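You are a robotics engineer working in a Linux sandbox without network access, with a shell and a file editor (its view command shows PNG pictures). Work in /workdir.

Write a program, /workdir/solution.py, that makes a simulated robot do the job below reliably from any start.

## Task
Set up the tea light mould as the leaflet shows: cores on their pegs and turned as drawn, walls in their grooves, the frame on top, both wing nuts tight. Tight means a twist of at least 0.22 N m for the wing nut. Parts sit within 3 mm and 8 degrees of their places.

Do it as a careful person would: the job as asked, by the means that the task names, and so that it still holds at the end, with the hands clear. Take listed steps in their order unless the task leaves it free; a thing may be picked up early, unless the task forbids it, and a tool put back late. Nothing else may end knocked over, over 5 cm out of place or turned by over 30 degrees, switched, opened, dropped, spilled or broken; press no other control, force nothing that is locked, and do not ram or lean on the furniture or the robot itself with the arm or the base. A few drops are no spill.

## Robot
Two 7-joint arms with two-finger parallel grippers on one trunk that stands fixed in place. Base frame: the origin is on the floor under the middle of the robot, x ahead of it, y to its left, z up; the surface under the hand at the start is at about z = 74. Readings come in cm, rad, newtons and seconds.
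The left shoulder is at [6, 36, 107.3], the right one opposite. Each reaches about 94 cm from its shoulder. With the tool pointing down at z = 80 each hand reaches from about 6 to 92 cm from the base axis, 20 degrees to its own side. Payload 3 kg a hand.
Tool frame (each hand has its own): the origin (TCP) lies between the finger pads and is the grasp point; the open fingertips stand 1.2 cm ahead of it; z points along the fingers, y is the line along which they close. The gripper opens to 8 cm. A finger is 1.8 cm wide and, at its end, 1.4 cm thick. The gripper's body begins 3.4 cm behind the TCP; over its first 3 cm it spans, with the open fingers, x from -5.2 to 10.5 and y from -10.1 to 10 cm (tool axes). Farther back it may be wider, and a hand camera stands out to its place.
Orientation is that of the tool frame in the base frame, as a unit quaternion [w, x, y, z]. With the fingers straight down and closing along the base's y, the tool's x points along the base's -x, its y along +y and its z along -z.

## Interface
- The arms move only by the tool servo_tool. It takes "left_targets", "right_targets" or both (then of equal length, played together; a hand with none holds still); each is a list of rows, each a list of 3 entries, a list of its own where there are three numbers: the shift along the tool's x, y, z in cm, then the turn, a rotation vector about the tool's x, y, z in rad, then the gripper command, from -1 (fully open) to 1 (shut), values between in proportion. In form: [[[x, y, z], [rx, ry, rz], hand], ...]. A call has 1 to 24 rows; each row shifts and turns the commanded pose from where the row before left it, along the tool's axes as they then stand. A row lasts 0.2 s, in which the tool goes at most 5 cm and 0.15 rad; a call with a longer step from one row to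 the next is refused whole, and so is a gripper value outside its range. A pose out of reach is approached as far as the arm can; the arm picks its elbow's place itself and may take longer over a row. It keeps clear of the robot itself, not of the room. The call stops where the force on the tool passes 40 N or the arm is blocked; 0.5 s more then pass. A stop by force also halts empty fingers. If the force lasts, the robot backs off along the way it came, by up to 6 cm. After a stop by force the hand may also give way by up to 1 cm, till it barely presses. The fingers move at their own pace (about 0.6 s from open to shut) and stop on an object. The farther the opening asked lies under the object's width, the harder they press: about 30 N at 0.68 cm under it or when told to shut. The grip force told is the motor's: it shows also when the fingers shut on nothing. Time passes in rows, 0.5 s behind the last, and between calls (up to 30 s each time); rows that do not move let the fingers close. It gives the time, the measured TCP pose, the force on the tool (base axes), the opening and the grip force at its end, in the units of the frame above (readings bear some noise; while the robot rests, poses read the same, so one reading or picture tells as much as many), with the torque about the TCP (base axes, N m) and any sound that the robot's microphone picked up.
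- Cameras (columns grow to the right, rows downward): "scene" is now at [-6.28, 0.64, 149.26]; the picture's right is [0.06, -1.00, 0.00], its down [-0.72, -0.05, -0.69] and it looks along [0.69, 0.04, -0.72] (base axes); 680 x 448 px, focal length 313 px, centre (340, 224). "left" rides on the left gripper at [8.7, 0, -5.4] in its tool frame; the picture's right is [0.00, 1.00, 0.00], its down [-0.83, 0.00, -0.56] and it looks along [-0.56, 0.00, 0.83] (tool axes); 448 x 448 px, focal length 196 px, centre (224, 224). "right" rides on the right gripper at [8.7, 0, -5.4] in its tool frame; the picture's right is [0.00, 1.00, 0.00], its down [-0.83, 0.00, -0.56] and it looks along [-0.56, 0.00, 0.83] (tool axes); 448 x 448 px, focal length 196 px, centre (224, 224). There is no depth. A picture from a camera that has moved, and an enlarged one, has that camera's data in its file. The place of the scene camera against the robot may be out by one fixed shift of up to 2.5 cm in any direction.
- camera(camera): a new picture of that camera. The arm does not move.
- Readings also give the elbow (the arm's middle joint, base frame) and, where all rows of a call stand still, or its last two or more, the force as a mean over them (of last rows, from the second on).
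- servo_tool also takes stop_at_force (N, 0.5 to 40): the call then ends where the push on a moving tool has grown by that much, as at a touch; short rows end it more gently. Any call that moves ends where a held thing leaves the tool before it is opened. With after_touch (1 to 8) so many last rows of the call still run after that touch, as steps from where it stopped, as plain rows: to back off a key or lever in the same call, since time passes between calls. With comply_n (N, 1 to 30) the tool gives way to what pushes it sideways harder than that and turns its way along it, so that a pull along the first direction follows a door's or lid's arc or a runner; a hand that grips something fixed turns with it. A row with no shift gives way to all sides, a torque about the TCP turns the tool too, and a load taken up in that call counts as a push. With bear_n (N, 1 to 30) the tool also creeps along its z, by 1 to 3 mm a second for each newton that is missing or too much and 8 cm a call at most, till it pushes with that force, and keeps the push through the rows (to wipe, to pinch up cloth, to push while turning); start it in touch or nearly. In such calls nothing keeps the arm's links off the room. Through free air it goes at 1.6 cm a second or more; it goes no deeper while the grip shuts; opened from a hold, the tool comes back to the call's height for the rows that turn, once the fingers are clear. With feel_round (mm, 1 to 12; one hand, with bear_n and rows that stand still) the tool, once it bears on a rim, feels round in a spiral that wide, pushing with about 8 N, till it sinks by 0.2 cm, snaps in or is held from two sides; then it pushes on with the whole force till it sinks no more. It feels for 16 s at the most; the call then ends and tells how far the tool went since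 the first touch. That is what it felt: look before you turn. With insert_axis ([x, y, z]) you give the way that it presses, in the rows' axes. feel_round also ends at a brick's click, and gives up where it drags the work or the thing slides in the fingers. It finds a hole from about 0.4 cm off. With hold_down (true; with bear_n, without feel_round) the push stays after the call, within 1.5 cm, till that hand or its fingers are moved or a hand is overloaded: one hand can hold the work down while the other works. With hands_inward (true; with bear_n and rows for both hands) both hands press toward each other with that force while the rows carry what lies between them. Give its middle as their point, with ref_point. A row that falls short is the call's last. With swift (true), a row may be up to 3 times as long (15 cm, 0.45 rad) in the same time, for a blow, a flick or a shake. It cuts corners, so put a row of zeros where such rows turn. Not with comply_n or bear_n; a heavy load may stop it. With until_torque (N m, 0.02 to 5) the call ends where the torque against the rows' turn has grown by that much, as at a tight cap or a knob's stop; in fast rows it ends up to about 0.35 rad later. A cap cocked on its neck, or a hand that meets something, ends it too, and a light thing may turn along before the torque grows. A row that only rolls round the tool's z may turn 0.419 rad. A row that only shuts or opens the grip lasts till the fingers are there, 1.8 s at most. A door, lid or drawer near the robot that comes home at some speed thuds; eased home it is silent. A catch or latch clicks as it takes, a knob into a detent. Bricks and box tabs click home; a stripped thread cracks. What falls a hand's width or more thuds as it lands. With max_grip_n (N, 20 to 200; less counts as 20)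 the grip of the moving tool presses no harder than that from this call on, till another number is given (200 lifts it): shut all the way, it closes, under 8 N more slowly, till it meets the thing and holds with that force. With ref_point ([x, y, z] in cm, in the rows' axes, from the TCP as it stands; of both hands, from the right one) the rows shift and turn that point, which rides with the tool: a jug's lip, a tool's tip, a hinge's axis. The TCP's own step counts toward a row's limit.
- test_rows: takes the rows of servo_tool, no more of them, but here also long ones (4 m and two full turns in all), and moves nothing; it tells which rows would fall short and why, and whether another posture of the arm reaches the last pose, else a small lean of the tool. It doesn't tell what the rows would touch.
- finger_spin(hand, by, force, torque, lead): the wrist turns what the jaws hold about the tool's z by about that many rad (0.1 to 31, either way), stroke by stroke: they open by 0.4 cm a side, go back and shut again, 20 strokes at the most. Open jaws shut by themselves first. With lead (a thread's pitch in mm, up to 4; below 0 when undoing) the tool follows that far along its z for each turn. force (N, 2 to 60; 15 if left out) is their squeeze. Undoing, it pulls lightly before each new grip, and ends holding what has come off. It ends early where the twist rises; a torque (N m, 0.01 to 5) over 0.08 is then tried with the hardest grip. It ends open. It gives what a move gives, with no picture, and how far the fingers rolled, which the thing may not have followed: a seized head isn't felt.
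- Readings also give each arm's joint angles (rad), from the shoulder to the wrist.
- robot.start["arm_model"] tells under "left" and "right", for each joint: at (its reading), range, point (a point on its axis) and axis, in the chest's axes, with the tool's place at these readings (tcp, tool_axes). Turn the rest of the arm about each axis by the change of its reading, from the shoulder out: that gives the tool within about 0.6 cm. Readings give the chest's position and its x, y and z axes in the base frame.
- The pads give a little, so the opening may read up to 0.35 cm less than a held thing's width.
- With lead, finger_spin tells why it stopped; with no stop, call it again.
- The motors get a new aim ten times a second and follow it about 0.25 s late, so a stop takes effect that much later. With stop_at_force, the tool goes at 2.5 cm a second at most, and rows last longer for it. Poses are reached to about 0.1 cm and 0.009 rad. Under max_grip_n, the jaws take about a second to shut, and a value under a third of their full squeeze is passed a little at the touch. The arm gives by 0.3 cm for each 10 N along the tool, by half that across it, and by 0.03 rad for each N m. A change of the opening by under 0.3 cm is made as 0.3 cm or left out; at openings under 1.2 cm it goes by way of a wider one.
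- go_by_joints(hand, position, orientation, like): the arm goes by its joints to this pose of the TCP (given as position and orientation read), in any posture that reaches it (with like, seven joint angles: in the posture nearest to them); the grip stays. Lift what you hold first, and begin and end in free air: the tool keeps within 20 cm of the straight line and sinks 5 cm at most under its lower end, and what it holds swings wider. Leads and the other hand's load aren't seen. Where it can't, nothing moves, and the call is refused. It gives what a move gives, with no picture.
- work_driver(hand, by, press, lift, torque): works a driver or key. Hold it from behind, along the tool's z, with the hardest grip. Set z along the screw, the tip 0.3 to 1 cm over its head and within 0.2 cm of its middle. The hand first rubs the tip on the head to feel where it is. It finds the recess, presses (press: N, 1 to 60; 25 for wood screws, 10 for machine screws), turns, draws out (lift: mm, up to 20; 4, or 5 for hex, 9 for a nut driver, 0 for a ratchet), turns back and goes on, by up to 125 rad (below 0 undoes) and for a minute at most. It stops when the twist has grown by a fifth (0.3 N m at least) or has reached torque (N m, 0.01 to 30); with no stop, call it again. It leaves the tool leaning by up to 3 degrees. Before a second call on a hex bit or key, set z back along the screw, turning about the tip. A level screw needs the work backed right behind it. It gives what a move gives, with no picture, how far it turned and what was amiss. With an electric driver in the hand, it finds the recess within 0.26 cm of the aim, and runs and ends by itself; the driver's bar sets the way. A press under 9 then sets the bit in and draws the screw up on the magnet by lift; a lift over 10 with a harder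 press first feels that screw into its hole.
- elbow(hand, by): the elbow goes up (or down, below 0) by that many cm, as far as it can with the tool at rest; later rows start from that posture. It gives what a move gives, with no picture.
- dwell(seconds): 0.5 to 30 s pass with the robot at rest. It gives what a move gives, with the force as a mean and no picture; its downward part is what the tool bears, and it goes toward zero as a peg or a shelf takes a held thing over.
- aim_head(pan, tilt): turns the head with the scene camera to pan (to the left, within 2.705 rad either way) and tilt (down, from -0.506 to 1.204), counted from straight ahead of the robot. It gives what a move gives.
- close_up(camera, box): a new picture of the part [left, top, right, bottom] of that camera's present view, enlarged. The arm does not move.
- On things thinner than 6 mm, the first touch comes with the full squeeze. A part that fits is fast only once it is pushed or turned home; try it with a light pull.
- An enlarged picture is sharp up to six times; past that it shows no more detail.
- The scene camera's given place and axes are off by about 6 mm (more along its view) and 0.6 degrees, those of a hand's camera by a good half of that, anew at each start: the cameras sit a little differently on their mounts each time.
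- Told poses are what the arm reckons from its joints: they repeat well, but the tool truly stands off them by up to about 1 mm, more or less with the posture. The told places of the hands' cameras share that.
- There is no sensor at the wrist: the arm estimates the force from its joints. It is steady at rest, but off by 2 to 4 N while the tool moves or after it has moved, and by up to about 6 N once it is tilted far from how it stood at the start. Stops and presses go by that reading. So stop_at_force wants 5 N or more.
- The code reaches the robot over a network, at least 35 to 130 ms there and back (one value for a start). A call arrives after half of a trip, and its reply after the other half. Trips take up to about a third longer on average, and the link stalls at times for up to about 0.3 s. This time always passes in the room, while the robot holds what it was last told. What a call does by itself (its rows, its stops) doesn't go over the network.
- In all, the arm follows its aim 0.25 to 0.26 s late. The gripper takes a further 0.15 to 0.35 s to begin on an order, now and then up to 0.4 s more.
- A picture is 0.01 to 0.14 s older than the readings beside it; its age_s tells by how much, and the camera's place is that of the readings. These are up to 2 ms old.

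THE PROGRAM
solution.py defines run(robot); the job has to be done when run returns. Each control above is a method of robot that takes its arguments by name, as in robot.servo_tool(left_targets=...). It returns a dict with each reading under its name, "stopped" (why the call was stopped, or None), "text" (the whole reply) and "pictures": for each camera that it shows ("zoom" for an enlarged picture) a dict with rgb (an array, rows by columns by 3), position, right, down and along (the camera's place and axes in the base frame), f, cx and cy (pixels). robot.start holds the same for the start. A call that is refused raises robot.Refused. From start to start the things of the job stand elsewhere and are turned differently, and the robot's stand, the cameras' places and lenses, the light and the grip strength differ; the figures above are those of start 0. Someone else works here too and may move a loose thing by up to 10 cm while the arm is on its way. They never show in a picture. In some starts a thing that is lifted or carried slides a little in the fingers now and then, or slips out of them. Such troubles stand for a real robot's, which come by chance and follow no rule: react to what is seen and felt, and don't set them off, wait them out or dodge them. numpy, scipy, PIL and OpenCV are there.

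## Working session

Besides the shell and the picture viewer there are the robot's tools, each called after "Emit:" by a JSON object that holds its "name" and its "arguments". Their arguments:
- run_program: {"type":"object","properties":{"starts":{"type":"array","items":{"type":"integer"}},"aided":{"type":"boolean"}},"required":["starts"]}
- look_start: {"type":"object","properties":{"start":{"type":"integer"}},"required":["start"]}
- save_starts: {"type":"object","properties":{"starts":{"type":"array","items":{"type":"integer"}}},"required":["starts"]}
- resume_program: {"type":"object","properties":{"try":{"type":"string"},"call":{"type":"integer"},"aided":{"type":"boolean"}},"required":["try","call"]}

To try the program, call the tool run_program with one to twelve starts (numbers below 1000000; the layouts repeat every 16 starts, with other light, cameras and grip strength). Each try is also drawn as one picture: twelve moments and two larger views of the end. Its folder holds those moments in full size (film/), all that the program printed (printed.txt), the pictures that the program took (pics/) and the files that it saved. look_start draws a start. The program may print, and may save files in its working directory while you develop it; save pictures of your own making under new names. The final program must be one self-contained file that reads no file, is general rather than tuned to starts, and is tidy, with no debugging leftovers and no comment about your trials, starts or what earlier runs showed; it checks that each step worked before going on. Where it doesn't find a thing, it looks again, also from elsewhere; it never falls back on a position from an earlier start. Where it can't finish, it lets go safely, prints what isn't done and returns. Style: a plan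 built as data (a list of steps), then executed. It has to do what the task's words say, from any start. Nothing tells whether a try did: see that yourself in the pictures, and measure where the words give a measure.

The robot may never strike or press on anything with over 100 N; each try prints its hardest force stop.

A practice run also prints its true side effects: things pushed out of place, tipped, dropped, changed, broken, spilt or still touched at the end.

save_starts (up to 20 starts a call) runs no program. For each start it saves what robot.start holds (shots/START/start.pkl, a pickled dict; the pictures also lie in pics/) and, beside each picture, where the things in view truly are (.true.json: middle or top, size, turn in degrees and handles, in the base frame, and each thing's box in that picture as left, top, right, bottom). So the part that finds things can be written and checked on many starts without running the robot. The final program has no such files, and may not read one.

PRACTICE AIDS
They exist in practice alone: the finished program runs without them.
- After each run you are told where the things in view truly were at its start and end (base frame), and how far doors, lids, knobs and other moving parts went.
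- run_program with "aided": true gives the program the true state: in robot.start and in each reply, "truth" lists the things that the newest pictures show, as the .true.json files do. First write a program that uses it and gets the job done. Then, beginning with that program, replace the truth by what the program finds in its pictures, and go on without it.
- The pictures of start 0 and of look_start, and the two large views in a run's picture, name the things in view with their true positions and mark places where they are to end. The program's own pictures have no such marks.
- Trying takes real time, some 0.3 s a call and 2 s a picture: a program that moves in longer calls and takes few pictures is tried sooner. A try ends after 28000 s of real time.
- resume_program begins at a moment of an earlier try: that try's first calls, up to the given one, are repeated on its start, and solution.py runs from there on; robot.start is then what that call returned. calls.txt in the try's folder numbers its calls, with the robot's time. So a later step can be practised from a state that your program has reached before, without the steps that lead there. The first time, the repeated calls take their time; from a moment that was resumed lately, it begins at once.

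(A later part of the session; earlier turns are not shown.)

```bash
cd /workdir; cat build.py; cat /tmp/chk2.py | head -60
```

```text
restored
solution.py PROBE again: restore cp final_v5.py solution.py
restored
solution.py = DEV build (batch 063); restore cp final_v5.py solution.py
restored
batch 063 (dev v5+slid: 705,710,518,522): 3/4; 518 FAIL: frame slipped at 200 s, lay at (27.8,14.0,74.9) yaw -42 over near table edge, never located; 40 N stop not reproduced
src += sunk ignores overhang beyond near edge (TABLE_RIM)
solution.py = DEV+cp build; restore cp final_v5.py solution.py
restored
063/522: axial nut pinch (w1.76, pad between wings) wedges nut on finger -> fell later
import glob,sys
parts=[open(f).read().strip('\n') for f in sorted(glob.glob('/workdir/src/[a-y]_*.py'))]
src='\n\n\n'.join(parts)+'\n'
if __name__=='__main__':
    extra=''.join('\n\n'+open(a).read() for a in sys.argv[1:])
    if not extra: src=''.join(l for l in src.splitlines(True) if not l.strip().startswith(('note(','_calviews(')))
    open('/workdir/solution.py','w').write(src+extra)
    compile(src+extra,'solution.py','exec'); print(len(src.splitlines()),'lines')
else:
    open('/workdir/_sol.py','w').write(src)
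import re
src=open('/tmp/chk.py').read()
D='''D={
704:"73.6 13.3 78.8 -90|73.7 19.3 77.7 -90|73.6 13.3 77.7 -91|73.6 7.3 77.7 -90|76.7 13.3 78.1 90|70.5 13.3 78.1 -90|73.7 10.3 78.4 -90|73.6 22.3 78.4 90|73.7 16.3 78.4 90|73.7 4.3 78.4 -90|73.6 13.3 80.9 90|73.6 25.2 82.4 0|73.7 1.4 82.4 0",
705:"47.5 25.6 78.8 -106|49.4 31.4 77.7 -106|47.5 25.6 77.7 -106|45.8 19.9 77.7 -106|50.5 24.8 78.1 74|44.5 26.5 78.1 -106|48.3 28.6 78.4 74|45.0 17.0 78.4 -106|50.1 34.3 78.4 74|46.7 22.8 78.4 74|47.5 25.7 80.9 74|50.9 37.0 82.4 0|44.2 14.2 82.4 0",
706:"51.6 0.3 78.8 -90|51.8 6.3 77.7 -90|51.6 0.3 77.7 -91|51.6 -5.6 77.7 -90|54.7 0.3 78.1 90|48.5 0.3 78.1 -90|51.6 -8.7 78.4 91|51.6 9.3 78.4 90|51.6 3.3 78.4 -90|51.6 -2.7 78.4 90|51.6 0.3 80.9 -90|51.6 12.2 82.4 0|51.5 -11.6 82.4 0",
707:"54.9 3.0 78.8 -90|55.0 9.0 77.7 -90|54.9 3.0 77.7 -90|54.9 -3.0 77.7 -90|58.0 3.0 78.1 90|51.8 3.0 78.1 -90|54.9 -6.1 78.4 90|54.9 0.0 78.4 90|54.9 6.0 78.4 90|54.9 12.0 78.4 90|54.9 2.9 80.9 -90|54.9 -8.9 82.4 0|54.9 14.9 82.4 0",
708:"60.3 8.7 78.8 -88|60.3 14.7 77.7 -88|60.3 8.7 77.7 -88|60.5 2.7 77.7 -88|63.4 8.8 78.1 92|57.2 8.6 78.1 -88|60.4 5.7 78.4 -88|60.3 11.7 78.4 -88|60.6 -0.3 78.4 -88|60.1 17.7 78.4 92|60.3 8.7 80.9 -88|60.7 -3.2 82.4 0|59.9 20.6 82.4 0",
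710:"48.2 3.2 78.8 -90|48.4 9.3 77.7 -90|48.2 3.2 77.7 -90|48.2 -2.8 77.7 90|45.1 3.3 78.1 -90|51.3 3.2 78.1 90|48.3 12.2 78.4 -91|48.2 0.2 78.4 -90|48.3 6.2 78.4 -90|48.2 -5.8 78.4 -90|48.2 3.2 80.9 90|48.3 15.1 82.4 0|48.1 -8.7 82.4 0",
711:"56.1 5.1 78.8 -93|56.6 11.0 77.7 -93|56.2 5.1 77.7 -93|55.9 -1.0 77.7 87|59.2 4.9 78.1 87|53.1 5.3 78.1 -93|56.0 2.1 78.4 87|56.3 8.1 78.4 87|56.6 14.1 78.4 -93|55.7 -3.9 78.4 87|56.1 5.0 80.9 -93|56.7 17.0 82.4 0|55.6 -6.8 82.4 0",
712:"52.8 4.2 78.8 -94|53.4 10.2 77.7 -93|52.8 4.2 77.7 -94|52.4 -1.7 77.7 86|49.8 4.5 78.1 -94|55.9 4.1 78.1 86|52.7 1.3 78.4 86|53.5 13.3 78.4 -94|53.1 7.3 78.4 86|52.3 -4.7 78.4 86|52.9 4.2 80.9 -94|53.6 16.1 82.4 0|52.0 -7.6 82.4 0",
714:"65.7 17.2 78.8 112|67.9 11.6 77.7 112|65.7 17.2 77.7 112|63.5 22.7 77.7 112|62.8 16.1 78.1 -68|68.6 18.3 78.1 -68|64.6 20.0 78.4 -69|66.8 14.4 78.4 112|69.1 8.9 78.4 -68|62.3 25.6 78.4 -69|65.7 17.2 80.9 -68|61.3 28.2 82.4 0|70.2 6.2 82.4 0",
716:"51.7 11.1 78.8 -87|51.6 17.1 77.7 -88|51.7 11.1 77.7 -87|52.0 5.1 77.7 93|48.6 10.9 78.1 -87|54.9 11.2 78.1 93|51.6 14.1 78.4 -87|52.2 2.1 78.4 -87|51.3 20.1 78.4 93|51.9 8.1 78.4 93|51.7 11.0 80.9 -87|52.3 -0.8 82.4 0|51.2 23.0 82.4 0",
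717:"53.7 -3.1 78.8 -83|53.1 2.9 77.7 -83|53.7 -3.1 77.7 -83|54.4 -9.1 77.7 -83|56.8 -2.8 78.1 97|50.6 -3.5 78.1 -83|54.8 -12.1 78.4 97|54.1 -6.1 78.4 -83|53.3 -0.1 78.4 97|52.5 5.8 78.4 -83|53.6 -3.1 80.9 -83|52.2 8.7 82.4 0|55.1 -14.9 82.4 0",
719:"61.5 4.5 78.8 -93|61.9 10.5 77.7 -93|61.5 4.5 77.7 -93|61.2 -1.5 77.7 87|64.6 4.4 78.1 87|58.4 4.6 78.1 -93|61.4 1.5 78.4 88|61.1 -4.5 78.4 -92|61.7 7.5 78.4 -92|61.9 13.5 78.4 88|61.5 4.5 80.9 -93|62.0 16.4 82.4 0|61.0 -7.4 82.4 0"}
'''
exec('import numpy as np\n'+D+src[src.index('seats=['):])
```

```bash
cd /workdir && cat src/b_parts.py
```

```text
# ---------------------------------------------------------------- the hand (tool axes)

FINGER = Solid([
    box(-0.9, 0.9, 0, 1.42, -0.7, 1.2),
    np.vstack([box(-0.9, 0.9, 0, 1.42, -0.8, -0.7), box(-1.05, 1.05, 1.0, 2.5, -2.6, -2.5)]),
    box(-1.05, 1.05, 1.0, 2.5, -3.6, -2.5),
], step=0.3)
PALM = Solid([
    box(-2, 2, -10.1, 10.1, -10.7, -3.45),
    box(-5.25, -2, -1.3, 1.3, -8.3, -4.55),
    np.array([(x, y, z) for x, z in ((10.7, -7), (9.2, -5.05), (7, -6.55), (8.95, -8.35))
              for y in (-1.3, 1.3)]),
    box(2, 9, -0.8, 0.8, -10, -7.3),
    prism(circle(4.6, 8), -16, -10),
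    prism(circle(3, 8, 4.3, 4.3), -14.6, -10.5),
], step=0.8)
PAD_SIDE, PAD_BACK, PAD_TIP = 0.9, -0.7, 1.05
FULL_GAP = 8.0
DOWN = turn(np.pi * Y)
CAMERA = pose((8.7, 0, -5.4), turn(-0.594 * Y) @ np.c_[Y, -X, Z])
CAMERA_FOCUS, CAMERA_SIZE = 196.0, 448


def finger_poses(tool, gap):
    half = np.multiply.outer(np.asarray(gap) / 2, Y)
    return [tool @ pose(half), tool @ pose(-half, turn(np.pi * Z))]


# ---------------------------------------------------------------- the parts

TABLE_TOP, BOARD_TOP, TABLE_RIM = 74.0, 74.8, 5.0
BASE_TOP, FRAME_TOP, STUD_TOP, STUD_X = 1.6, 6.6, 8.0, 11.95
GROOVE_STEP = 6.0
STRIPE = prism([(-4.5, -4.3), (4.5, -4.3), (4.5, -5.1), (-4.5, -5.1)], BASE_TOP)
PITCH = 0.1


def grasps(axis, centre, width, patch, depths, slides=(0,), cost=0.0):
    """(tool pose, width, cost) for each way to close along the axis on two opposite patches.

    patch holds their half sizes, along the part's z and across it.
    """
    axis, centre = np.asarray(axis, float), np.asarray(centre, float)
    across = unit(np.cross(axis, Z if abs(axis[2]) < 0.5 else Y))
    up = np.cross(across, axis)
    spots = np.array([centre + a * patch[0] * up + b * patch[1] * across
                      for a in np.linspace(-1, 1, 21) for b in np.linspace(-1, 1, 21)])
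    found = []
    for angle in np.radians(np.arange(0, 360, 15)):
        back = np.cos(angle) * up + np.sin(angle) * across
        rim = min(patch[0] / (abs(np.cos(angle)) + 1e-6), patch[1] / (abs(np.sin(angle)) + 1e-6))
        R = np.c_[np.cross(back, axis), axis, -back]
        for depth, slide in itertools.product(depths, sorted({*slides, *np.negative(slides)})):
            tool = pose(centre + (rim - depth) * back + slide * R[:, 0], R)
            x, _, z = apply(inverse(tool), spots).T
            hold = np.minimum(PAD_SIDE - np.abs(x), np.minimum(PAD_TIP - z, z - PAD_BACK)).max()
            if hold > 0.3:
                price = cost + 3 * (0.9 - hold) + 0.4 * (max(depths) - depth) + 0.3 * abs(slide)
                found += [(tool, width, price), (tool @ pose(R=turn(np.pi * Z)), width, price)]
    return found


class Kind:
    """A sort of thing: its shape and colour, how it may lie and how it may be held.

    alike are the turns about its pivot that leave its outline as it is, and fits those of them
    that also leave it fit for its place. plain is its shape without what is sunk or slender.
    """

    def __init__(self, name, colour, solid, holds=(), alike=(), fits=(), pivot=None, plain=None,
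                 movable=True, shiny=False):
        self.name, self.colour, self.solid, self.shiny = name, colour, solid, shiny
        self.plain = solid if plain is None else Solid([plain])
        self.pivot = solid.middle if pivot is None else np.asarray(pivot, float)
        self.alike, self.fits = self.group(alike), self.group(fits)
        self.variants = self.alike[distinct(self.alike[:, :3, :3], self.fits[:, :3, :3], 0.1)]
        self.rests = self.stable_rests() if movable else [np.eye(3)]
        if holds:
            tools, widths, costs = (np.array(v) for v in zip(*holds))
            outlook = solid.distance(apply(tools, CAMERA[:3, 3]))
            costs = costs + 2 * np.maximum(0, 4 - outlook)
            free = (PALM.room(tools, solid.skin, 0.5) > 0.3) & (outlook > 2)
            for T in finger_poses(tools, widths + 0.5):
                free &= FINGER.room(T, solid.skin, 0.5) > 0
            self.grasps, self.widths, self.costs = tools[free], widths[free], costs[free]
            turns = np.vstack([R @ self.alike[:, :3, :3] for R in self.rests])
            turns = turns[np.unique(turns[:, 2].round(2), axis=0, return_index=True)[1]]
            self.set_downs = sorted(turns, key=self.upset)

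    def upset(self, R):
        """The angle by which a turn leaves it off upright."""
        return np.arccos(np.clip((R @ self.fits[:, :3, :3])[:, 2, 2].max(), -1, 1))

    def group(self, generators):
        members = np.eye(3)[None]
        for vector in generators:
            count = round(2 * np.pi / np.linalg.norm(vector))
            members = np.concatenate([turn(k * vector) @ members for k in range(count)])
        return pose(self.pivot, members) @ pose(-self.pivot)

    def stable_rests(self):
        """The turns with which it stays lying on a level top, upright first."""
        solid = self.solid
        inner = np.random.default_rng(0).uniform(solid.low, solid.high, (20000, 3))
        weight = inner[solid.distance(inner) < 0].mean(0)
        faces = np.unique(ConvexHull(solid.corners).equations.round(4), axis=0)
        depth = -(faces[:, :3] @ weight + faces[:, 3])
        ups = []
        for i in np.argsort(faces[:, 2]):
            leans = unit(faces[i, :3] + 0.08 * np.pad(circle(1, 8), ((0, 0), (0, 1)))
                         @ swing(Z, faces[i, :3]).T)
            under = np.argmax(leans @ faces[:, :3].T / depth, axis=1)
            new = all((self.alike[:, :3, :3] @ up @ -faces[i, :3]).max() < 0.99 for up in ups)
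            if new and np.all(faces[under, :3] @ faces[i, :3] > 0.999):
                ups.append(-unit(faces[i, :3]))
        return [swing(up, Z) for up in ups]

    def lying(self, rotations, x, y, floor):
        """Poses with these turns, the pivot over x, y and the lowest point on the floor."""
        poses = pose(R=rotations) @ pose(-self.pivot)
        lift = floor - apply(poses, self.solid.corners)[..., 2].min(-1)
        return shifted(poses, np.stack(np.broadcast_arrays(x, y, lift), -1))


def base_kind():
    plate = rounded(-13.5, 13.5, -5.38, 5.38, 0.55)
    end = np.vstack([plate[plate[:, 0] > 0], [(10.58, 5.38), (10.58, -5.38)]])
    stud = np.vstack([prism(circle(0.3, 16, STUD_X), 1.4, STUD_TOP - 0.18),
                      prism(circle(0.21, 16, STUD_X), STUD_TOP)])
    peg = np.vstack([box(-0.4, 0.4, -0.4, 0.4, 1.4, 2.4), box(-0.35, 0.35, -0.35, 0.35, 1.5, 2.6)])
    pieces = [prism(plate, 0, 1.1), box(-12.5, 12.5, -2.44, 2.44, 0.9, BASE_TOP)]
    pieces += mirrored([box(-12.5, 12.5, 3.765, 5.38, 0.1, BASE_TOP)], Y)
    pieces += mirrored([prism(end, 0.1, BASE_TOP), stud], X) + [peg + x * X for x in (-6, 0, 6)]
    solid = Solid(pieces, [(STRIPE, Z)], bevel=0.05)
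    holds = [hold for axis in (X, Y) for hold in grasps(axis, (0, 0, 2.1), 0.8, (0.5, 0.4), (-0.4,))]
    return Kind("mould base", "grey", solid, holds, [np.pi * Z], plain=prism(plate, 0, BASE_TOP), movable=False)


def core_kind(name, colour, pieces, bites, alike, fits):
    """bites are (direction in degrees, cost) of the lines along which the jaws may close."""
    socket = prism([(-0.44, -0.44), (0.44, -0.44), (0.44, 0.44), (-0.44, 0.44)], 0)
    solid = Solid([prism(p, 0, 2.7) for p in pieces], [(socket, -Z)], bevel=0.03, step=0.15)
    holds = []
    for degrees, cost in bites:
        R = turn(np.radians(degrees) * Z)
        along, across, _ = (solid.corners @ R).T
        ends = [across[along > along.max() - 0.03], across[along < along.min() + 0.03]]
        middle = (max(e.min() for e in ends) + min(e.max() for e in ends)) / 2
        centre = R @ [(along.max() + along.min()) / 2, middle, 1.35]
        patch = (1.35, max(0.05, min(np.ptp(e) for e in ends) / 2))
        holds += grasps(R[:, 0], centre, np.ptp(along), patch, (-0.45, 0, 0.6, 1.1), (0, 0.4), cost)
    return Kind(name, colour, solid, holds, alike + [np.pi * Y], fits, pivot=(0, 0, 1.35))


def star_kind():
    ray = np.array([(0.07, 1.726), (0.595, 0.82), (0.3, -0.3)])
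    ray = np.vstack(mirrored([ray], X[:2]))
    pieces = [ray @ turn(0.4 * np.pi * k * Z)[:2, :2] for k in range(5)]
    bites = [(90 + 72 * k, 0) for k in range(5)] + [(72 * k, 2.5) for k in range(5)]
    return core_kind("star core", "yellow", pieces, bites, [0.4 * np.pi * Z], [])


def heart_kind():
    lobe = np.array([(0.03, -1.58), (0.69, -1.08), (1.18, -0.56), (1.5, -0.06), (1.62, 0.29),
                     (1.66, 0.5), (1.62, 0.96), (1.56, 1.11), (1.3, 1.43), (0.93, 1.58),
                     (0.71, 1.58), (0.52, 1.52), (0.19, 1.3), (-0.01, 1.06), (-0.03, -1.58)])
    bites = [(0, 0), (90, 0.5), (45, 2.5), (135, 2.5)]
    return core_kind("heart core", "pink", mirrored([lobe], X[:2]), bites, [], [])


def hexagon_kind():
    bites = [(30 + 60 * k, 0) for k in range(3)] + [(60 * k, 2.5) for k in range(3)]
    return core_kind("hexagon core", "green", [circle(1.69, 6)], bites, [np.pi / 3 * Z], [np.pi * Z])


def wall_kind():
    cuts = [-10.5] + [x + side for x in (-9, -3, 3, 9) for side in (-0.55, 0.55)] + [10.5]
    pieces = [box(-10.5, 10.5, -0.6, 0.2, 0, 4.5)]
    pieces += [box(a, b, -0.6, 0.6, 0, 4.5) for a, b in zip(cuts[::2], cuts[1::2])]
    holds = grasps(Y, (0, 0, 2.25), 1.2, (2.25, 2), (-0.3, 0.05, 0.8), (0, 1.2))
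    holds += grasps(Z, (0, 0, 2.25), 4.5, (0.6, 2), (-0.2, 0.3), cost=1)
    for x in (-6, 6):
        holds += grasps(Y, (x, 0, 2.25), 1.2, (2.25, 2), (-0.3, 0.05, 0.8), cost=3)
        holds += grasps(Z, (x, 0, 2.25), 4.5, (0.6, 2), (-0.2, 0.3), (0, 1.2), cost=3)
    return Kind("grooved wall", "grey", Solid(pieces, bevel=0.05), holds, [np.pi * Z, np.pi * Y],
                [np.pi * Y], plain=np.vstack(pieces))


def cross_kind():
    solid = Solid([box(-0.5, 0.5, -2.85, 2.85, 0, 4)], bevel=0.06, step=0.15)
    holds = grasps(X, (0, 0, 2), 1.0, (2, 2.85), (-0.45, -0.15, 0.6), (0, 0.8, 1.4))
    for z in (0.7, 2, 3.3):
        holds += grasps(Y, (0, 0, z), 5.7, (0.7, 0.5), (-0.6, -0.3, 0.1, 0.6), (0, 0.5), cost=1.5)
    for y in (-2, 0, 2):
        holds += grasps(Z, (0, y, 2), 4.0, (0.8, 0.5), (-0.6, -0.3, 0.1), (0, 0.5), cost=2)
    flips = [np.pi * Z, np.pi * X]
    return Kind("cross wall", "blue", solid, holds, flips, flips)


def frame_kind():
    end = rounded(0, 10.5, -3.68, 3.68, 0.3)
    end = np.vstack([end[end[:, 0] > 1], [(8.52, 3.68), (8.52, -3.68)]])
    pieces = mirrored([box(-10, 10, 2.51, 3.68, 0, 1)], Y)
    pieces += mirrored([prism(end, 0, 1), prism(rounded(8.7, 13.2, -1.65, 1.65, 0.3), 0, 1)], X)
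    holes = [(prism(circle(0.43, 12, x), z), n) for x in (-STUD_X, STUD_X) for z, n in ((0, -Z), (1, Z))]
    holds = []
    for x, side in itertools.product((0, -3, 3, -6, 6), (0, -1, 1)):
        width, cost = (1.2, 1.0) if side else (7.4, 0.0)
        holds += grasps(Y, (x, 3.1 * side, 0.5), width, (0.5, 1), (-0.3,), cost=cost + 0.4 * abs(x))
    flips = [np.pi * Z, np.pi * X]
    return Kind("clamp frame", "grey", Solid(pieces, holes, bevel=0.05), holds, flips, flips)


def nut_kind():
    wing = [(0.7, 0.22), (1.2, 0.4), (1.89, 1.29), (1.83, 1.88), (1.4, 2.05), (0.92, 1.78), (0.58, 1)]
    wing = np.array([(x, y, z) for x, z in wing for y in (-0.18, 0.18)])
    hub = prism(circle(0.755, 24), 0, 1) @ turn(np.pi / 24 * Z)
    bore = [(prism(circle(0.34, 16), z), n) for z, n in ((0, -Z), (1, Z))]
    solid = Solid([hub] + mirrored([wing], X), bore, bevel=0.04, step=0.1)
    holds = grasps(X, (0, 0, 1.55), 3.72, (0.25, 0.18), (-0.45, -0.2, 0.1), (0, 0.4))
    holds += grasps(Z, (0, 0, 0.88), 1.76, (0.45, 0.3), (-0.3, -0.1, 0.1), cost=6)
    for side in (-1, 1):
        holds += grasps(Y, (1.5 * side, 0, 1.5), 0.36, (0.4, 0.3), (-0.5, -0.2), (0, 0.4), cost=7)
        holds += grasps(unit((0, 0.48 * side, 0.88)), (0, -0.29 * side, 0.88), 1.98, (0.2, 0.2), (-0.66,), cost=9)
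    kind = Kind("wing nut", "grey", solid, holds, [np.pi * Z], [np.pi * Z], shiny=True)
    kind.set_downs = kind.set_downs[:1]
    return kind


def tip_pinches(at):
    """Grasps on the wing tips of a lying nut, with the fingers just off its floor.

    The first finger to touch may roll the nut, so the pads also cover a tip that has sunk.
    """
    tips = apply(at, np.array([(-1.89, 0, 1.33), (1.89, 0, 1.33)]))
    floor, axis = apply(at, NUT.solid.corners)[:, 2].min(), unit(at[:3, 0] * (1, 1, 0))
    tips = np.vstack([tips, np.minimum(tips, (np.inf, np.inf, floor + 0.4))])
    found = []
    for side, pitch in itertools.product((axis, -axis), np.arange(-0.8, 0.85, 0.1)):
        R = turn(pitch * side) @ np.c_[np.cross(Z, side), side, -Z]
        height = floor + 0.1 - (FINGER.pieces[0] @ R[2]).min()
        spots = np.r_[tips.mean(0)[:2], height] + np.outer(np.linspace(-1, 1, 41), np.cross(Z, side))
        x, _, z = np.moveaxis((tips - spots[:, None]) @ R, -1, 0)
        aside = PAD_SIDE - np.abs(x).max(-1)
        hold = np.minimum(aside - 0.1, FINGER.high[2] - z.max(-1)) + 0.1 * aside
        if hold.max() > 0.05 and abs(at[2, 0]) < 0.35:
            found.append((inverse(at) @ pose(spots[hold.argmax()], R), 3.68, 5 * (0.45 - hold.max())))
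    return found


BASE, WALL, CROSS, FRAME, NUT = base_kind(), wall_kind(), cross_kind(), frame_kind(), nut_kind()
STAR, HEART, HEXAGON = star_kind(), heart_kind(), hexagon_kind()
BOARD = Kind("work board", "purple", Solid([box(-41, 41, -17, 17, 0, 0.8)], step=1.0),
             alike=[np.pi * Z], fits=[np.pi * Z], movable=False)
LEAFLET = Kind("leaflet", "grey", Solid([np.vstack([box(-21, 21, -9.65, 9.65, 0, 0.01),
                                                    box(-21, 21, -0.1, 0.1, 26.4, 26.5)])], step=0.6),
               alike=[np.pi * Z], fits=[np.pi * Z], movable=False)
```

```bash
cd /workdir && cat src/f_planner.py
```

```text
# ---------------------------------------------------------------- planning

SAFE_HEIGHT = BOARD_TOP + 5.4
PICK_SLACK, RELEASE_SLACK = 1.0, 0.6
REGRASP_COST = 5.0
LEANS = (0, 0.25, -0.25, 0.5, -0.5)
PUSH, PUSH_LEAD = 3.5, 0.8
LEAST_BEND = 0.9


def tilt(tools):
    return np.arccos(np.clip(-tools[..., 2, 2], -1, 1))


def way_out(tool):
    """The direction nearest to up in which open jaws slide off what lies between them."""
    return unit(Z - tool[:3, 1] * tool[2, 1])


def headed(heading, pitch=0.0):
    """The tool pointing down, turned about the vertical, and pitched so that its camera rises."""
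    return turn(np.multiply.outer(heading, Z)) @ turn(np.multiply.outer(pitch, Y)) @ DOWN


def crossing(arm, A, B, back):
    """Poses from A to B that bow back towards the robot, turning as an even move of the joints would."""
    a, b = arm.track(between(arm.aim, A, 6, 1))[-1], arm.solve(B[None], margin=0)[0][0]

    def turns(count):
        return arm.forward(np.linspace(a, b, count))[0][:, :3, :3]

    angle = np.linalg.norm(turn_vector(turns(9)[1:] @ np.swapaxes(turns(9)[:-1], 1, 2)), axis=1).sum()
    count = int(2 + max((np.linalg.norm((B - A)[:3, 3]) + 2 * abs(back)) / 4.2, angle / 0.09))
    s = np.linspace(0, 1, count)[:, None]
    way = pose(A[:3, 3] + s * (B - A)[:3, 3] - back * np.sin(np.pi * s) ** 0.5 * X, turns(count))
    return [*way[1:-1], B]


def least_cost(offers):
    return min(costs.min() for _, _, costs in offers.values())


class Move:
    """An arm takes a thing by a grasp and puts it at a pose, which may be its seat."""

    def __init__(self, cost=np.inf, arm=None, grasp=None, width=None, to=None, home=False):
        self.cost, self.arm, self.grasp, self.width, self.to, self.home = cost, arm, grasp, width, to, home

    def __lt__(self, other):
        return self.cost < other.cost

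    def __bool__(self):
        return self.arm is not None


class Planner:
    """Chooses grasps, places, viewpoints and ways that keep the arms clear of what is known."""

    def __init__(self, world, arms):
        self.world, self.arms = world, arms

    def other(self, arm):
        return self.arms[arm is self.arms[0]]

    def parking(self, arm):
        return pose((46, max(40 * arm.sign, self.world.wall_y + 17), 112), DOWN)

    def obstacles(self, arm, but=(), parked=True):
        """Points on the known things and on the other arm, parked or as it stands."""
        other = self.other(arm)
        rest = self.parking(other)
        skin = other.skin(rest, other.solve(rest[None])[0][0]) if parked else other.skin()
        held = [arm.load.thing] if arm.load else []
        return np.vstack([self.world.points(held + list(but)), skin])

    def room(self, solid, poses, points, most):
        hull = solid.skin if solid is FINGER else solid.corners
        room = np.minimum(self.world.headroom(apply(poses, hull)).min(-1), most)
        room[room > 0] = np.minimum(room[room > 0], solid.room(poses[room > 0], points, most))
        return room

    def link_room(self, arm, q, points):
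        balls = arm.links(q)
        gaps = np.minimum(cKDTree(points).query(balls, distance_upper_bound=15)[0], self.world.headroom(balls))
        return (gaps - LINKS[:, 2]).min(-1)

    def ease(self, arm, tools, gaps, points, most_tilt=1.0):
        """A cost for the hand at each pose: high near one that it missed, infinite where it cannot stand."""
        cost = 2.5 * tilt(tools) + 4 * np.abs(tools[:, 2, 1])
        cost += 0.08 * np.maximum(0, -arm.sign * tools[:, 1, 3])
        for miss in arm.missed:
            cost += 10 * (np.linalg.norm((tools - miss)[:, :2, 3], axis=1) < 6) * (tools[:, :3, 2] @ miss[:3, 2] > 0.8)
        gaps = np.minimum(np.broadcast_to(gaps, len(tools)), FULL_GAP)
        k = np.flatnonzero((tilt(tools) < most_tilt) & (np.abs(tools[:, 2, 1]) < 0.72))
        for solid, poses, least, ample in [(FINGER, T, 0.08, 0.5) for T in finger_poses(tools, gaps)] + [
                (PALM, tools, 0.25, 1.5)]:
            room = self.room(solid, poses[k], points, ample)
            cost[k] += 2.5 * ((ample - room) / (ample - least)) ** 2
            k = k[room > least]
        result = np.full(len(tools), np.inf)
        if len(k):
            q, reached = arm.solve(tools[k])
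            room = self.link_room(arm, q, points)
            reached &= arm.solve(shifted(tools[k], 5 * Z))[1]
            cost[k] += arm.strain(q) + 0.5 * np.maximum(0, 4 - room)
            result[k] = np.where(reached & (room > 0.5), cost[k], np.inf)
        return result

    # ------------------------------------------------------------ ways

    def clearance(self, arm, tools, points):
        """How far the hand and its load stay from the points, and how low they reach."""
        gaps = [arm.gap] if arm.load else [arm.gap, arm.opening]
        bodies = [(PALM, tools)] + [(FINGER, T) for gap in gaps for T in finger_poses(tools, gap)]
        if arm.load:
            bodies.append((arm.load.thing.kind.solid, tools @ inverse(arm.load.grasp)))
        room = np.min([self.room(solid, poses, points, 2.0) for solid, poses in bodies], axis=0)
        return room, np.min([apply(poses, solid.corners)[..., 2].min(-1) for solid, poses in bodies], axis=0)

    def raised(self, arm, tool):
        """The pose straight above at which the hand and its load may travel."""
        tools = shifted(tool, np.outer(np.arange(0, 18, 0.5), Z))
        room, lowest = self.clearance(arm, tools, self.obstacles(arm, parked=False))
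        return tools[np.argmax(np.minimum(room, 1.2) - 10 * (lowest < SAFE_HEIGHT))]

    def slant(self, arm):
        """The way up for a load at the table's near edge, if there is room: inwards, over the board."""
        far = min(self.world.before_board(arm.load.thing.middle) + 5, 7)
        tools = shifted(arm.aim, np.outer(np.linspace(0, 1, 9), far * self.world.board.pose[:3, 1] + 3.5 * Z))
        room = self.clearance(arm, tools, self.obstacles(arm, parked=False))[0]
        return [tools[-1]] if far > 2 and room.min() > min(1.0, room[0] - 0.1) else []

    def route(self, arm, goal):
        """Poses that lead clear of everything to the goal or, if that is too low, to above it; or None."""
        points = self.obstacles(arm, parked=False)
        ends = np.array([arm.aim, self.raised(arm, goal)])
        need = min(1.0, self.clearance(arm, ends, points)[0].min() - 0.1)
        link_need = min(0.0, self.link_room(arm, arm.joints[None], points)[0] - 0.3)
        heights = ends[:, 2, 3]
        tops = [0] + [heights.max() + rise for rise in (0, 2, 4.5, 8, 14, 22)]
        for top, back in sorted(itertools.product(tops, (0, 7, -7, 15, -15)),
                                key=lambda c: max(c[0], tops[1]) + 0.5 * abs(c[1])):
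            A, B = shifted(ends, np.outer(np.maximum(top - heights, 0), Z))
            path = [ends[0], *between(ends[0], A, 4, 1), *crossing(arm, A, B, back), *between(B, ends[1], 4, 1)]
            halves = [nudged(P, difference(Q, P) / 2) for P, Q in zip(path, path[1:])]
            room, lowest = self.clearance(arm, np.array(path + halves), points)
            if room.min() > need and lowest.min() > min(SAFE_HEIGHT, lowest[0]) - 0.5:
                q = arm.track(path)
                free = arm.slack(q).min() > min(0.03, arm.slack(q[0]).min() - 0.01)
                free &= np.abs(np.diff(q, axis=0)).max() < 0.6
                if free and self.link_room(arm, q, points).min() > link_need and arm.can_follow(path):
                    return [T for T, before in zip(path[1:], path) if not np.allclose(T, before)]
        return None

    def detour(self, arm, attempt):
        """A way to a pose from which the arm moves more freely: nearer its shoulder, higher, or parked."""
        if attempt % 2:
            return self.route(arm, shifted(arm.aim, 8 * Z) if attempt == 1 else self.parking(arm)) or []
        inward = unit((arm.points[0] - arm.aim[:3, 3]) * (1, 1, 0))
        reach = np.linalg.norm((arm.points[0] - arm.aim[:3, 3])[:2])
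        tools = shifted(arm.aim, np.outer(np.linspace(0, np.clip(reach - 55, -8, 8), 6), inward))
        room = self.clearance(arm, tools, self.obstacles(arm, parked=False))[0]
        return [tools[-1]] if room.min() > min(1.0, room[0] - 0.1) else []

    def viewpoints(self, arm, thing, count, least=15.0):
        """The cost of, and the tool poses for, views of a thing from directions well apart."""
        near = max(least, 1.45 * thing.kind.solid.radius)
        heading, pitch, distance = np.array(list(itertools.product(
            np.arange(16) * np.pi / 8, (0.35, 0, -0.3), (near, 1.25 * near, 1.7 * near)))).T
        R = headed(heading, pitch)
        eyes = thing.middle - distance[:, None] * (R @ CAMERA[:3, 2])
        tools = pose(eyes - R @ CAMERA[:3, 3], R)
        points = self.obstacles(arm)
        cost = self.ease(arm, tools, FULL_GAP, points) - 2 * tilt(tools) + 4 * (distance / near - 1)
        room, lowest = self.clearance(arm, tools, points)
        cost[(room < 1.5) | (lowest < SAFE_HEIGHT)] = np.inf
        skin = thing.skin[::9]
        for k in np.flatnonzero(np.isfinite(cost)):
            cost[k] += 10 * np.mean(~in_sight(eyes[k], skin, self.world.bodies([thing] + self.world.placed)))
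        sights, roll = unit(eyes - thing.middle), arm.solve(tools)[0][:, 6]
        cost += CHANCE.uniform(0, 0.5, len(cost))
        total, chosen, last = 0, [], arm.joints[6]
        for _ in range(count):
            price = cost + 0.5 * np.abs(roll - last)
            k = price.argmin()
            if np.isfinite(price[k]):
                chosen.append(tools[k])
            total, last = total + price[k], roll[k]
            cost = cost + 25 * np.maximum(0, 0.8 - np.arccos(np.clip(sights @ sights[k], -1, 1))) ** 2 / 0.8
        return total, chosen

    def showings(self, arm):
        """Pairs of tool poses in which the other hand's camera sees the underside of the load, low over the board."""
        viewer, pairs = self.other(arm), []
        lean = turn(-arm.sign * 1.0 * X) @ turn(np.outer(np.arange(12) * np.pi / 6, Z))
        R = turn(arm.sign * np.outer((0.6, 0.75, 0.9), X)) @ headed(arm.sign * np.pi / 2)
        for x, y, z in itertools.product((-10, -3, 4), (0, 10, 20), (87, 90, 94, 100)):
            spot = np.array([self.world.board.middle[0] + x, arm.sign * y, z])
            shows = pose(spot, lean) @ arm.load.grasp
            points = self.obstacles(arm)
            cost = self.ease(arm, shows, arm.gap, points, 1.6) - 3 * shows[:, 2, 0]
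            room, lowest = self.clearance(arm, shows, points)
            cost[(room < 1.9) | (lowest < SAFE_HEIGHT)] = np.inf
            show = shows[cost.argmin()]
            looks = pose(spot - R @ (20 * CAMERA[:3, 2] + CAMERA[:3, 3]), R)
            points = np.vstack([self.world.points(), arm.skin(show, arm.solve(show[None])[0][0])])
            price = self.ease(viewer, looks, FULL_GAP, points, 1.6) - 4 * tilt(looks)
            room, lowest = self.clearance(viewer, looks, points)
            price[(room < 1.9) | (lowest < SAFE_HEIGHT)] = np.inf
            pairs.append((cost.min() + price.min() + 0.4 * (z - x), show, looks[price.argmin()]))
        return [pair[1:] for pair in sorted(pairs, key=lambda p: p[0])[:3] if np.isfinite(pair[0])]

    # ------------------------------------------------------------ grasps and places

    def offers(self, thing, doubt=0.0, gone=(), come=()):
        """For each arm (grasps, widths, costs) to take the thing, with some others gone or come."""
        kind, offers = thing.kind, {}
        holds = list(zip(kind.grasps, kind.widths, kind.costs))
        if kind is NUT and thing.pose[2, 2] < 0.7:
            holds += tip_pinches(thing.pose)
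        grasps, widths, costs = (np.array(v) for v in zip(*holds))
        for arm in self.arms:
            points = np.vstack([self.obstacles(arm, [thing, *gone])] + [t.skin for t in come])
            cost = costs + self.ease(arm, thing.pose @ grasps, widths + PICK_SLACK, points)
            offers[arm] = grasps, widths, cost + doubt * CHANCE.random(len(cost))
        return offers

    def releases(self, arm, thing, poses, grasps, gaps, most_tilt=1.0):
        """The ease of each grasp (columns) at each pose of the thing (rows)."""
        tools = (poses[:, None] @ grasps).reshape(-1, 4, 4)
        cost = self.ease(arm, tools, np.tile(gaps, len(poses)), self.obstacles(arm, [thing]), most_tilt)
        return cost.reshape(len(poses), len(grasps))

    def seatings(self, arm, thing, step, grasps, widths):
        """For each grasp the least cost of letting the thing go in its seat, and its pose then."""
        seat = self.world.seat(step)
        poses = np.array([shifted(seat @ T, short * Z) for T in step.turns for short in step.shortfalls])
        cost = self.releases(arm, thing, poses, grasps, widths + RELEASE_SLACK, step.most_tilt)
        tools = poses[:, None] @ grasps
        cost += 3 * tilt(tools) + 3 * np.tile(step.shortfalls, len(step.turns))[:, None]
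        cost += 12 * (widths > step.best_width)
        cost[np.linalg.norm((tools - seat)[..., :2, 3], axis=-1) > step.most_offset] = np.inf
        return cost.min(0), poses[cost.argmin(0)]

    def free_spots(self, thing, count):
        """Places on the board with room about them, not far out of the thing's way."""
        world, size = self.world, thing.kind.solid.radius
        spots = apply(world.board.pose, lattice(39, 15, 0, step=3))
        room = cKDTree(world.points([thing])[:, :2]).query(spots[:, :2])[0]
        detour = sum(np.linalg.norm(spots - t.middle, axis=1) for t in (thing, world.base))
        score = np.minimum(room, size + 9) + 3 * np.minimum(world.inset(spots), 6) - 0.08 * detour
        chosen = []
        for _ in range(count):
            chosen.append(spots[score.argmax()])
            score[np.linalg.norm(spots - chosen[-1], axis=1) < 10] = -np.inf
        return chosen

    def above_floor(self, at, grasps, gaps):
        """How freely each grasp stays off the board with the thing at the pose: 0 to 1, or less."""
        tools = at @ grasps
        fingers = [apply(T, FINGER.corners)[..., 2].min(-1) for T in finger_poses(tools, gaps)]
        palm = apply(tools, PALM.corners)[..., 2].min(-1)
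        room = np.minimum((np.min(fingers, axis=0) - BOARD_TOP - 0.08) / 0.4, (palm - BOARD_TOP - 0.25) / 1.2)
        return np.where(tilt(tools) < 1, np.minimum(room, 1), -1)

    def leans(self, kind, at, grasps, gaps, angles):
        """For each grasp the first lean about its jaws that keeps the hand off the board, and its cost.

        A lean is a pose in the axes of the thing at rest, from which it falls back when let go.
        """
        pivot, jaws = apply(at, kind.pivot), (at @ grasps)[:, :3, 1]
        leans, costs = np.tile(np.eye(4), (len(grasps), 1, 1)), np.full(len(grasps), np.inf)
        for angle in angles:
            near, far = (kind.lying(turn(a * jaws) @ at[:3, :3], *pivot[:2], BOARD_TOP) for a in (angle, 2 * angle))
            rise = apply(near, kind.pivot)[:, 2]
            k = (rise < np.minimum(apply(far, kind.pivot)[:, 2] + 0.01, pivot[2] + 0.8)) & np.isinf(costs)
            k &= self.above_floor(near, grasps, gaps) > 0
            leans[k], costs[k] = inverse(at) @ near[k], 12 * abs(angle)
        return leans, costs

    def cheapest(self, thing, poses, offers, slack, angles=(0,)):
        """For each pose of the thing, all with the same side up, the cheapest offer that suits it."""
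        moves = [Move() for _ in poses]
        for arm, (grasps, widths, costs) in offers.items():
            leans, price = self.leans(thing.kind, poses[0], grasps, widths + slack, angles)
            held, costs = leans @ grasps, costs + price
            tools, room = poses[0] @ held, self.above_floor(poses[0], held, widths + slack)
            order = np.argsort(costs + 2.5 * tilt(tools) + 2.5 * (1 - room) ** 2)
            order = order[np.isfinite(costs[order])]
            k = order[np.unique(tools[order, :3, 0].round(1), axis=0, return_index=True)[1]]
            k = order[np.isin(order, k)][:14]
            if len(k):
                cost = self.releases(arm, thing, poses, held[k], widths[k] + slack) + costs[k]
                moves = [min(move, Move(least, arm, grasps[j], widths[j], at @ leans[j]))
                         for move, least, j, at in zip(moves, cost.min(1), k[cost.argmin(1)], poses)]
        return moves

    def rightings(self, thing, poses, offers):
        """Like cheapest, for a nut: let go near upright it drops onto its foot, else it comes nearer."""
        moves, slack = [Move() for _ in poses], RELEASE_SLACK
        pitches = headed(0.0, np.arange(-0.7, 1.12, 0.05))
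        for arm, (grasps, widths, costs) in offers.items():
            ways = []
            for k in np.argsort(costs)[:min(80, np.isfinite(costs).sum())]:
                leaning = NUT.lying(pitches @ grasps[k, :3, :3].T, 0, 0, 0)
                tools = leaning @ grasps[k]
                fingers = apply(finger_poses(tools, widths[k] + slack)[0], FINGER.corners)[..., 2].min(-1)
                drop = np.maximum(0, 0.4 - np.minimum(apply(tools, PALM.corners)[..., 2].min(-1), fingers + 0.25))
                lean = np.arccos(np.clip(leaning[:, 2, 2], -1, 1))
                price = np.where((lean < 0.6) & (drop < 0.15), 10 * lean ** 2, 10 + 6 * lean) + 8 * drop
                for j in np.argsort(price + 2 * tilt(tools))[:3:2]:
                    ways.append((price[j] + costs[k], k, shifted(leaning[j], drop[j] * Z)))
            for price, k, leaning in sorted(ways, key=lambda way: way[0])[:12]:
                cost = price + self.releases(arm, thing, poses @ leaning, grasps[[k]], widths[[k]] + slack, 1.15)
                moves = [min(move, Move(c, arm, grasps[k], widths[k], at @ leaning))
                         for move, c, at in zip(moves, cost[:, 0], poses)]
        return moves

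    def stops(self, thing, spots, finishes):
        """For each side that may be up: poses on the spots, and what it costs to go on from there."""
        kind, world, stops = thing.kind, self.world, []
        for rest in kind.set_downs:
            turns = turn(np.outer(np.arange(12) * np.pi / 6, Z)) @ rest
            poses = np.vstack([kind.lying(turns, *spot[:2], BOARD_TOP) for spot in spots])
            inside = world.inset(apply(poses, kind.solid.corners)).min(-1) > 0.5
            poses = poses[inside & (kind.solid.room(poses, world.points([thing])) > 1.5)]
            if len(poses):
                cost = np.array([move.cost for move in self.cheapest(thing, poses, finishes, PICK_SLACK)])
                if np.isfinite(cost).any():
                    k = np.isfinite(cost)
                    stops.append((poses[k], cost[k] + REGRASP_COST + 2 * kind.upset(rest)))
        return stops

    def leading_to(self, thing, stops):
        """For each arm and grasp, the cost of finishing by way of one of the stops."""
        kind, gaps = thing.kind, thing.kind.widths + RELEASE_SLACK
        totals = {arm: np.full(len(gaps), np.inf) for arm in self.arms}
        for poses, onward in stops:
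            leans, price = self.leans(kind, poses[0], kind.grasps, gaps, LEANS)
            k = np.flatnonzero(np.isfinite(price))
            for arm, total in totals.items():
                some = CHANCE.permutation(len(poses))[:16]
                cost = self.releases(arm, thing, poses[some], leans[k] @ kind.grasps[k], gaps[k])
                total[k] = np.minimum(total[k], price[k] + (cost + onward[some, None]).min(0))
        return {arm: (kind.grasps, kind.widths, total + kind.costs) for arm, total in totals.items()}

    def put_away(self, thing, offers):
        """The cheapest move that lowers the thing on a free spot with the tool upright, however it then lies."""
        kind, best = thing.kind, Move()
        for arm, (grasps, widths, costs) in offers.items():
            k = costs.argmin()
            turns = headed(np.arange(12) * np.pi / 6) @ grasps[k, :3, :3].T
            poses = np.vstack([kind.lying(turns, *spot[:2], BOARD_TOP) for spot in self.free_spots(thing, 8)])
            poses = shifted(poses, max(0, BOARD_TOP + 1.4 - (poses[0] @ grasps[k])[2, 3]) * Z)
            cost = costs[k] + self.releases(arm, thing, poses, grasps[[k]], widths[[k]] + RELEASE_SLACK)[:, 0]
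            cost += 5 * (3 - kind.solid.room(poses, self.world.points([thing])))
            best = min(best, Move(cost.min(), arm, grasps[k], widths[k], poses[cost.argmin()]))
        return best

    def takeover(self, arm, thing, grasp, width):
        """The best grasp by which the other hand can take a wall from this one and stand it up.

        The move's pose is where the two hands meet, each leaning away from the other.
        """
        taker, kind, best = self.other(arm), thing.kind, Move()
        turns = np.vstack([turn(np.outer(np.arange(8) * np.pi / 4, Z)) @ turn(roll * X)
                           for roll in np.radians((45, 135, 225, 315))])
        poses = np.vstack([pose((x, 0, 93), turns) @ pose(-kind.pivot) for x in (46, 54)])
        cost = self.releases(arm, thing, poses, grasp[None], [width + PICK_SLACK])[:, 0]
        upright = np.abs(kind.grasps[:, 2, 2]) > 0.99
        grasps, widths, costs = kind.grasps[upright], kind.widths[upright], kind.costs[upright]
        for k in np.argsort(cost)[:min(8, np.isfinite(cost).sum())]:
            tool = poses[k] @ grasp
            points = np.vstack([self.world.points([thing]), arm.skin(tool, arm.solve(tool[None])[0][0])])
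            price = cost[k] + costs + self.ease(taker, poses[k] @ grasps, widths + 2 * PICK_SLACK, points)
            j = price.argmin()
            best = min(best, Move(price[j], taker, grasps[j], widths[j], poses[k]))
        return best

    def for_takeover(self, thing, offers):
        """The offer that suits best for passing a wall on to the other hand."""
        best = Move()
        for arm, (grasps, widths, costs) in offers.items() if thing.kind is WALL else ():
            for k in np.argsort(costs)[:min(16, np.isfinite(costs).sum())]:
                cost = costs[k] + self.takeover(arm, thing, grasps[k], widths[k]).cost
                best = min(best, Move(cost, arm, grasps[k], widths[k]))
        return best

    def push(self, thing, doubt):
        """The push with shut fingers, from behind or on its top, that best frees a thing no grasp can take.

        The move's grasp is the tool's pose on the thing before, and its pose is the thing's after.
        """
        world, kind, best = self.world, thing.kind, Move()
        skin, middle = thing.skin, thing.middle
        tips = np.arange(skin[:, 2].min() + 0.15, skin[:, 2].max() - 0.25, 0.15)[:12]
        crown = skin[np.argmax(skin[:, 2] - 0.3 * np.linalg.norm((skin - middle)[:, :2], axis=1))]
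        for heading in np.arange(12) * np.pi / 6:
            way = turn(heading * Z) @ X
            after = Thing(kind, shifted(thing.pose, PUSH * way))
            meets = [np.diff(kind.solid.room(np.array([thing.pose, after.pose]), world.points(but), 0.5))[0] < -0.1
                     for but in (world.loose, [thing])]
            if (meets[0] or world.sunk(thing, after.pose) > world.sunk(thing, thing.pose) + 0.1
                    or world.before_board(after.middle) > max(2, world.before_board(middle) + 0.1)):
                continue
            gain = min(least_cost(self.offers(after, gone=[thing])), 40) - min(world.on_mould(after), 9)
            gain += 15 * meets[1] + doubt * CHANCE.random() + np.r_[3 * (tips - skin[:, 2].min()), 10]
            rear = ((skin[np.abs((skin - middle) @ np.cross(Z, way)) < 1.6] - middle) @ way).min()
            for arm, quarter, pitch in itertools.product(self.arms, range(4), (0, 0.45, -0.45)):
                R = headed(heading + quarter * np.pi / 2, pitch)
                behind = (middle + way * (rear - np.abs(FINGER.pieces[0] @ (way @ R)).max())) * (1, 1, 0)
                spots = np.vstack([behind + np.outer(tips, Z), crown + PUSH_LEAD * way - 0.4 * Z])
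                tools = pose(spots - (FINGER.pieces[0] @ R[2]).min() * Z, R)
                cost = gain + np.max([self.ease(arm, shifted(tools, far * way), 0, self.obstacles(arm, [thing]))
                                      for far in (-PUSH_LEAD, PUSH / 2, PUSH)], axis=0)
                best = min(best, Move(cost.min(), arm, inverse(thing.pose) @ tools[cost.argmin()], 0, after.pose))
        return best

    def drag(self, seats, far, doubt):
        """The move that draws the base so far towards an arm that would be at full stretch over its seat."""
        world, best = self.world, Move()
        for arm, step in zip(self.arms, world.left_to_right(seats)):
            seat = world.seat(step)[:3, 3]
            if arm.solve(pose(seat, DOWN)[None])[0][0, 3] < LEAST_BEND:
                to = shifted(world.base.pose, far * unit((arm.points[0] - seat) * (1, 1, 0)))
                for hand, (grasps, widths, costs) in self.offers(world.base, doubt).items():
                    costs = costs + self.releases(hand, world.base, to[None], grasps, widths + RELEASE_SLACK)[0]
                    best = min(best, Move(costs.min(), hand, grasps[costs.argmin()], widths[costs.argmin()], to))
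        return best

    def next_move(self, thing, step, offers, aside=False):
        """The move into the seat or else to a place from which the seat is best reached."""
        kind, best = thing.kind, Move()
        for arm, (grasps, widths, costs) in offers.items():
            k = np.flatnonzero(np.isfinite(costs))
            if len(k) and not aside:
                cost, poses = self.seatings(arm, thing, step, grasps[k], widths[k])
                j = np.argmin(cost + costs[k])
                best = min(best, Move(cost[j] + costs[k[j]], arm, grasps[k[j]], widths[k[j]], poses[j], True))
        if best.cost < REGRASP_COST + 4 or least_cost(offers) == np.inf:
            return best
        finishes = {arm: (kind.grasps, kind.widths,
                          kind.costs + self.seatings(arm, thing, step, kind.grasps, kind.widths)[0])
                    for arm in self.arms}
        for spot_count in (5, 8, 8):
            stops = self.stops(thing, self.free_spots(thing, spot_count), finishes)
            for poses, onward in stops:
                moves = (self.rightings(thing, poses, offers) if kind is NUT
                         else self.cheapest(thing, poses, offers, RELEASE_SLACK, LEANS))
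                for move, cost in zip(moves, onward):
                    move.cost += cost
                    best = min(best, move)
            if np.isfinite(best.cost):
                break
            finishes = self.leading_to(thing, stops)
        return best
```

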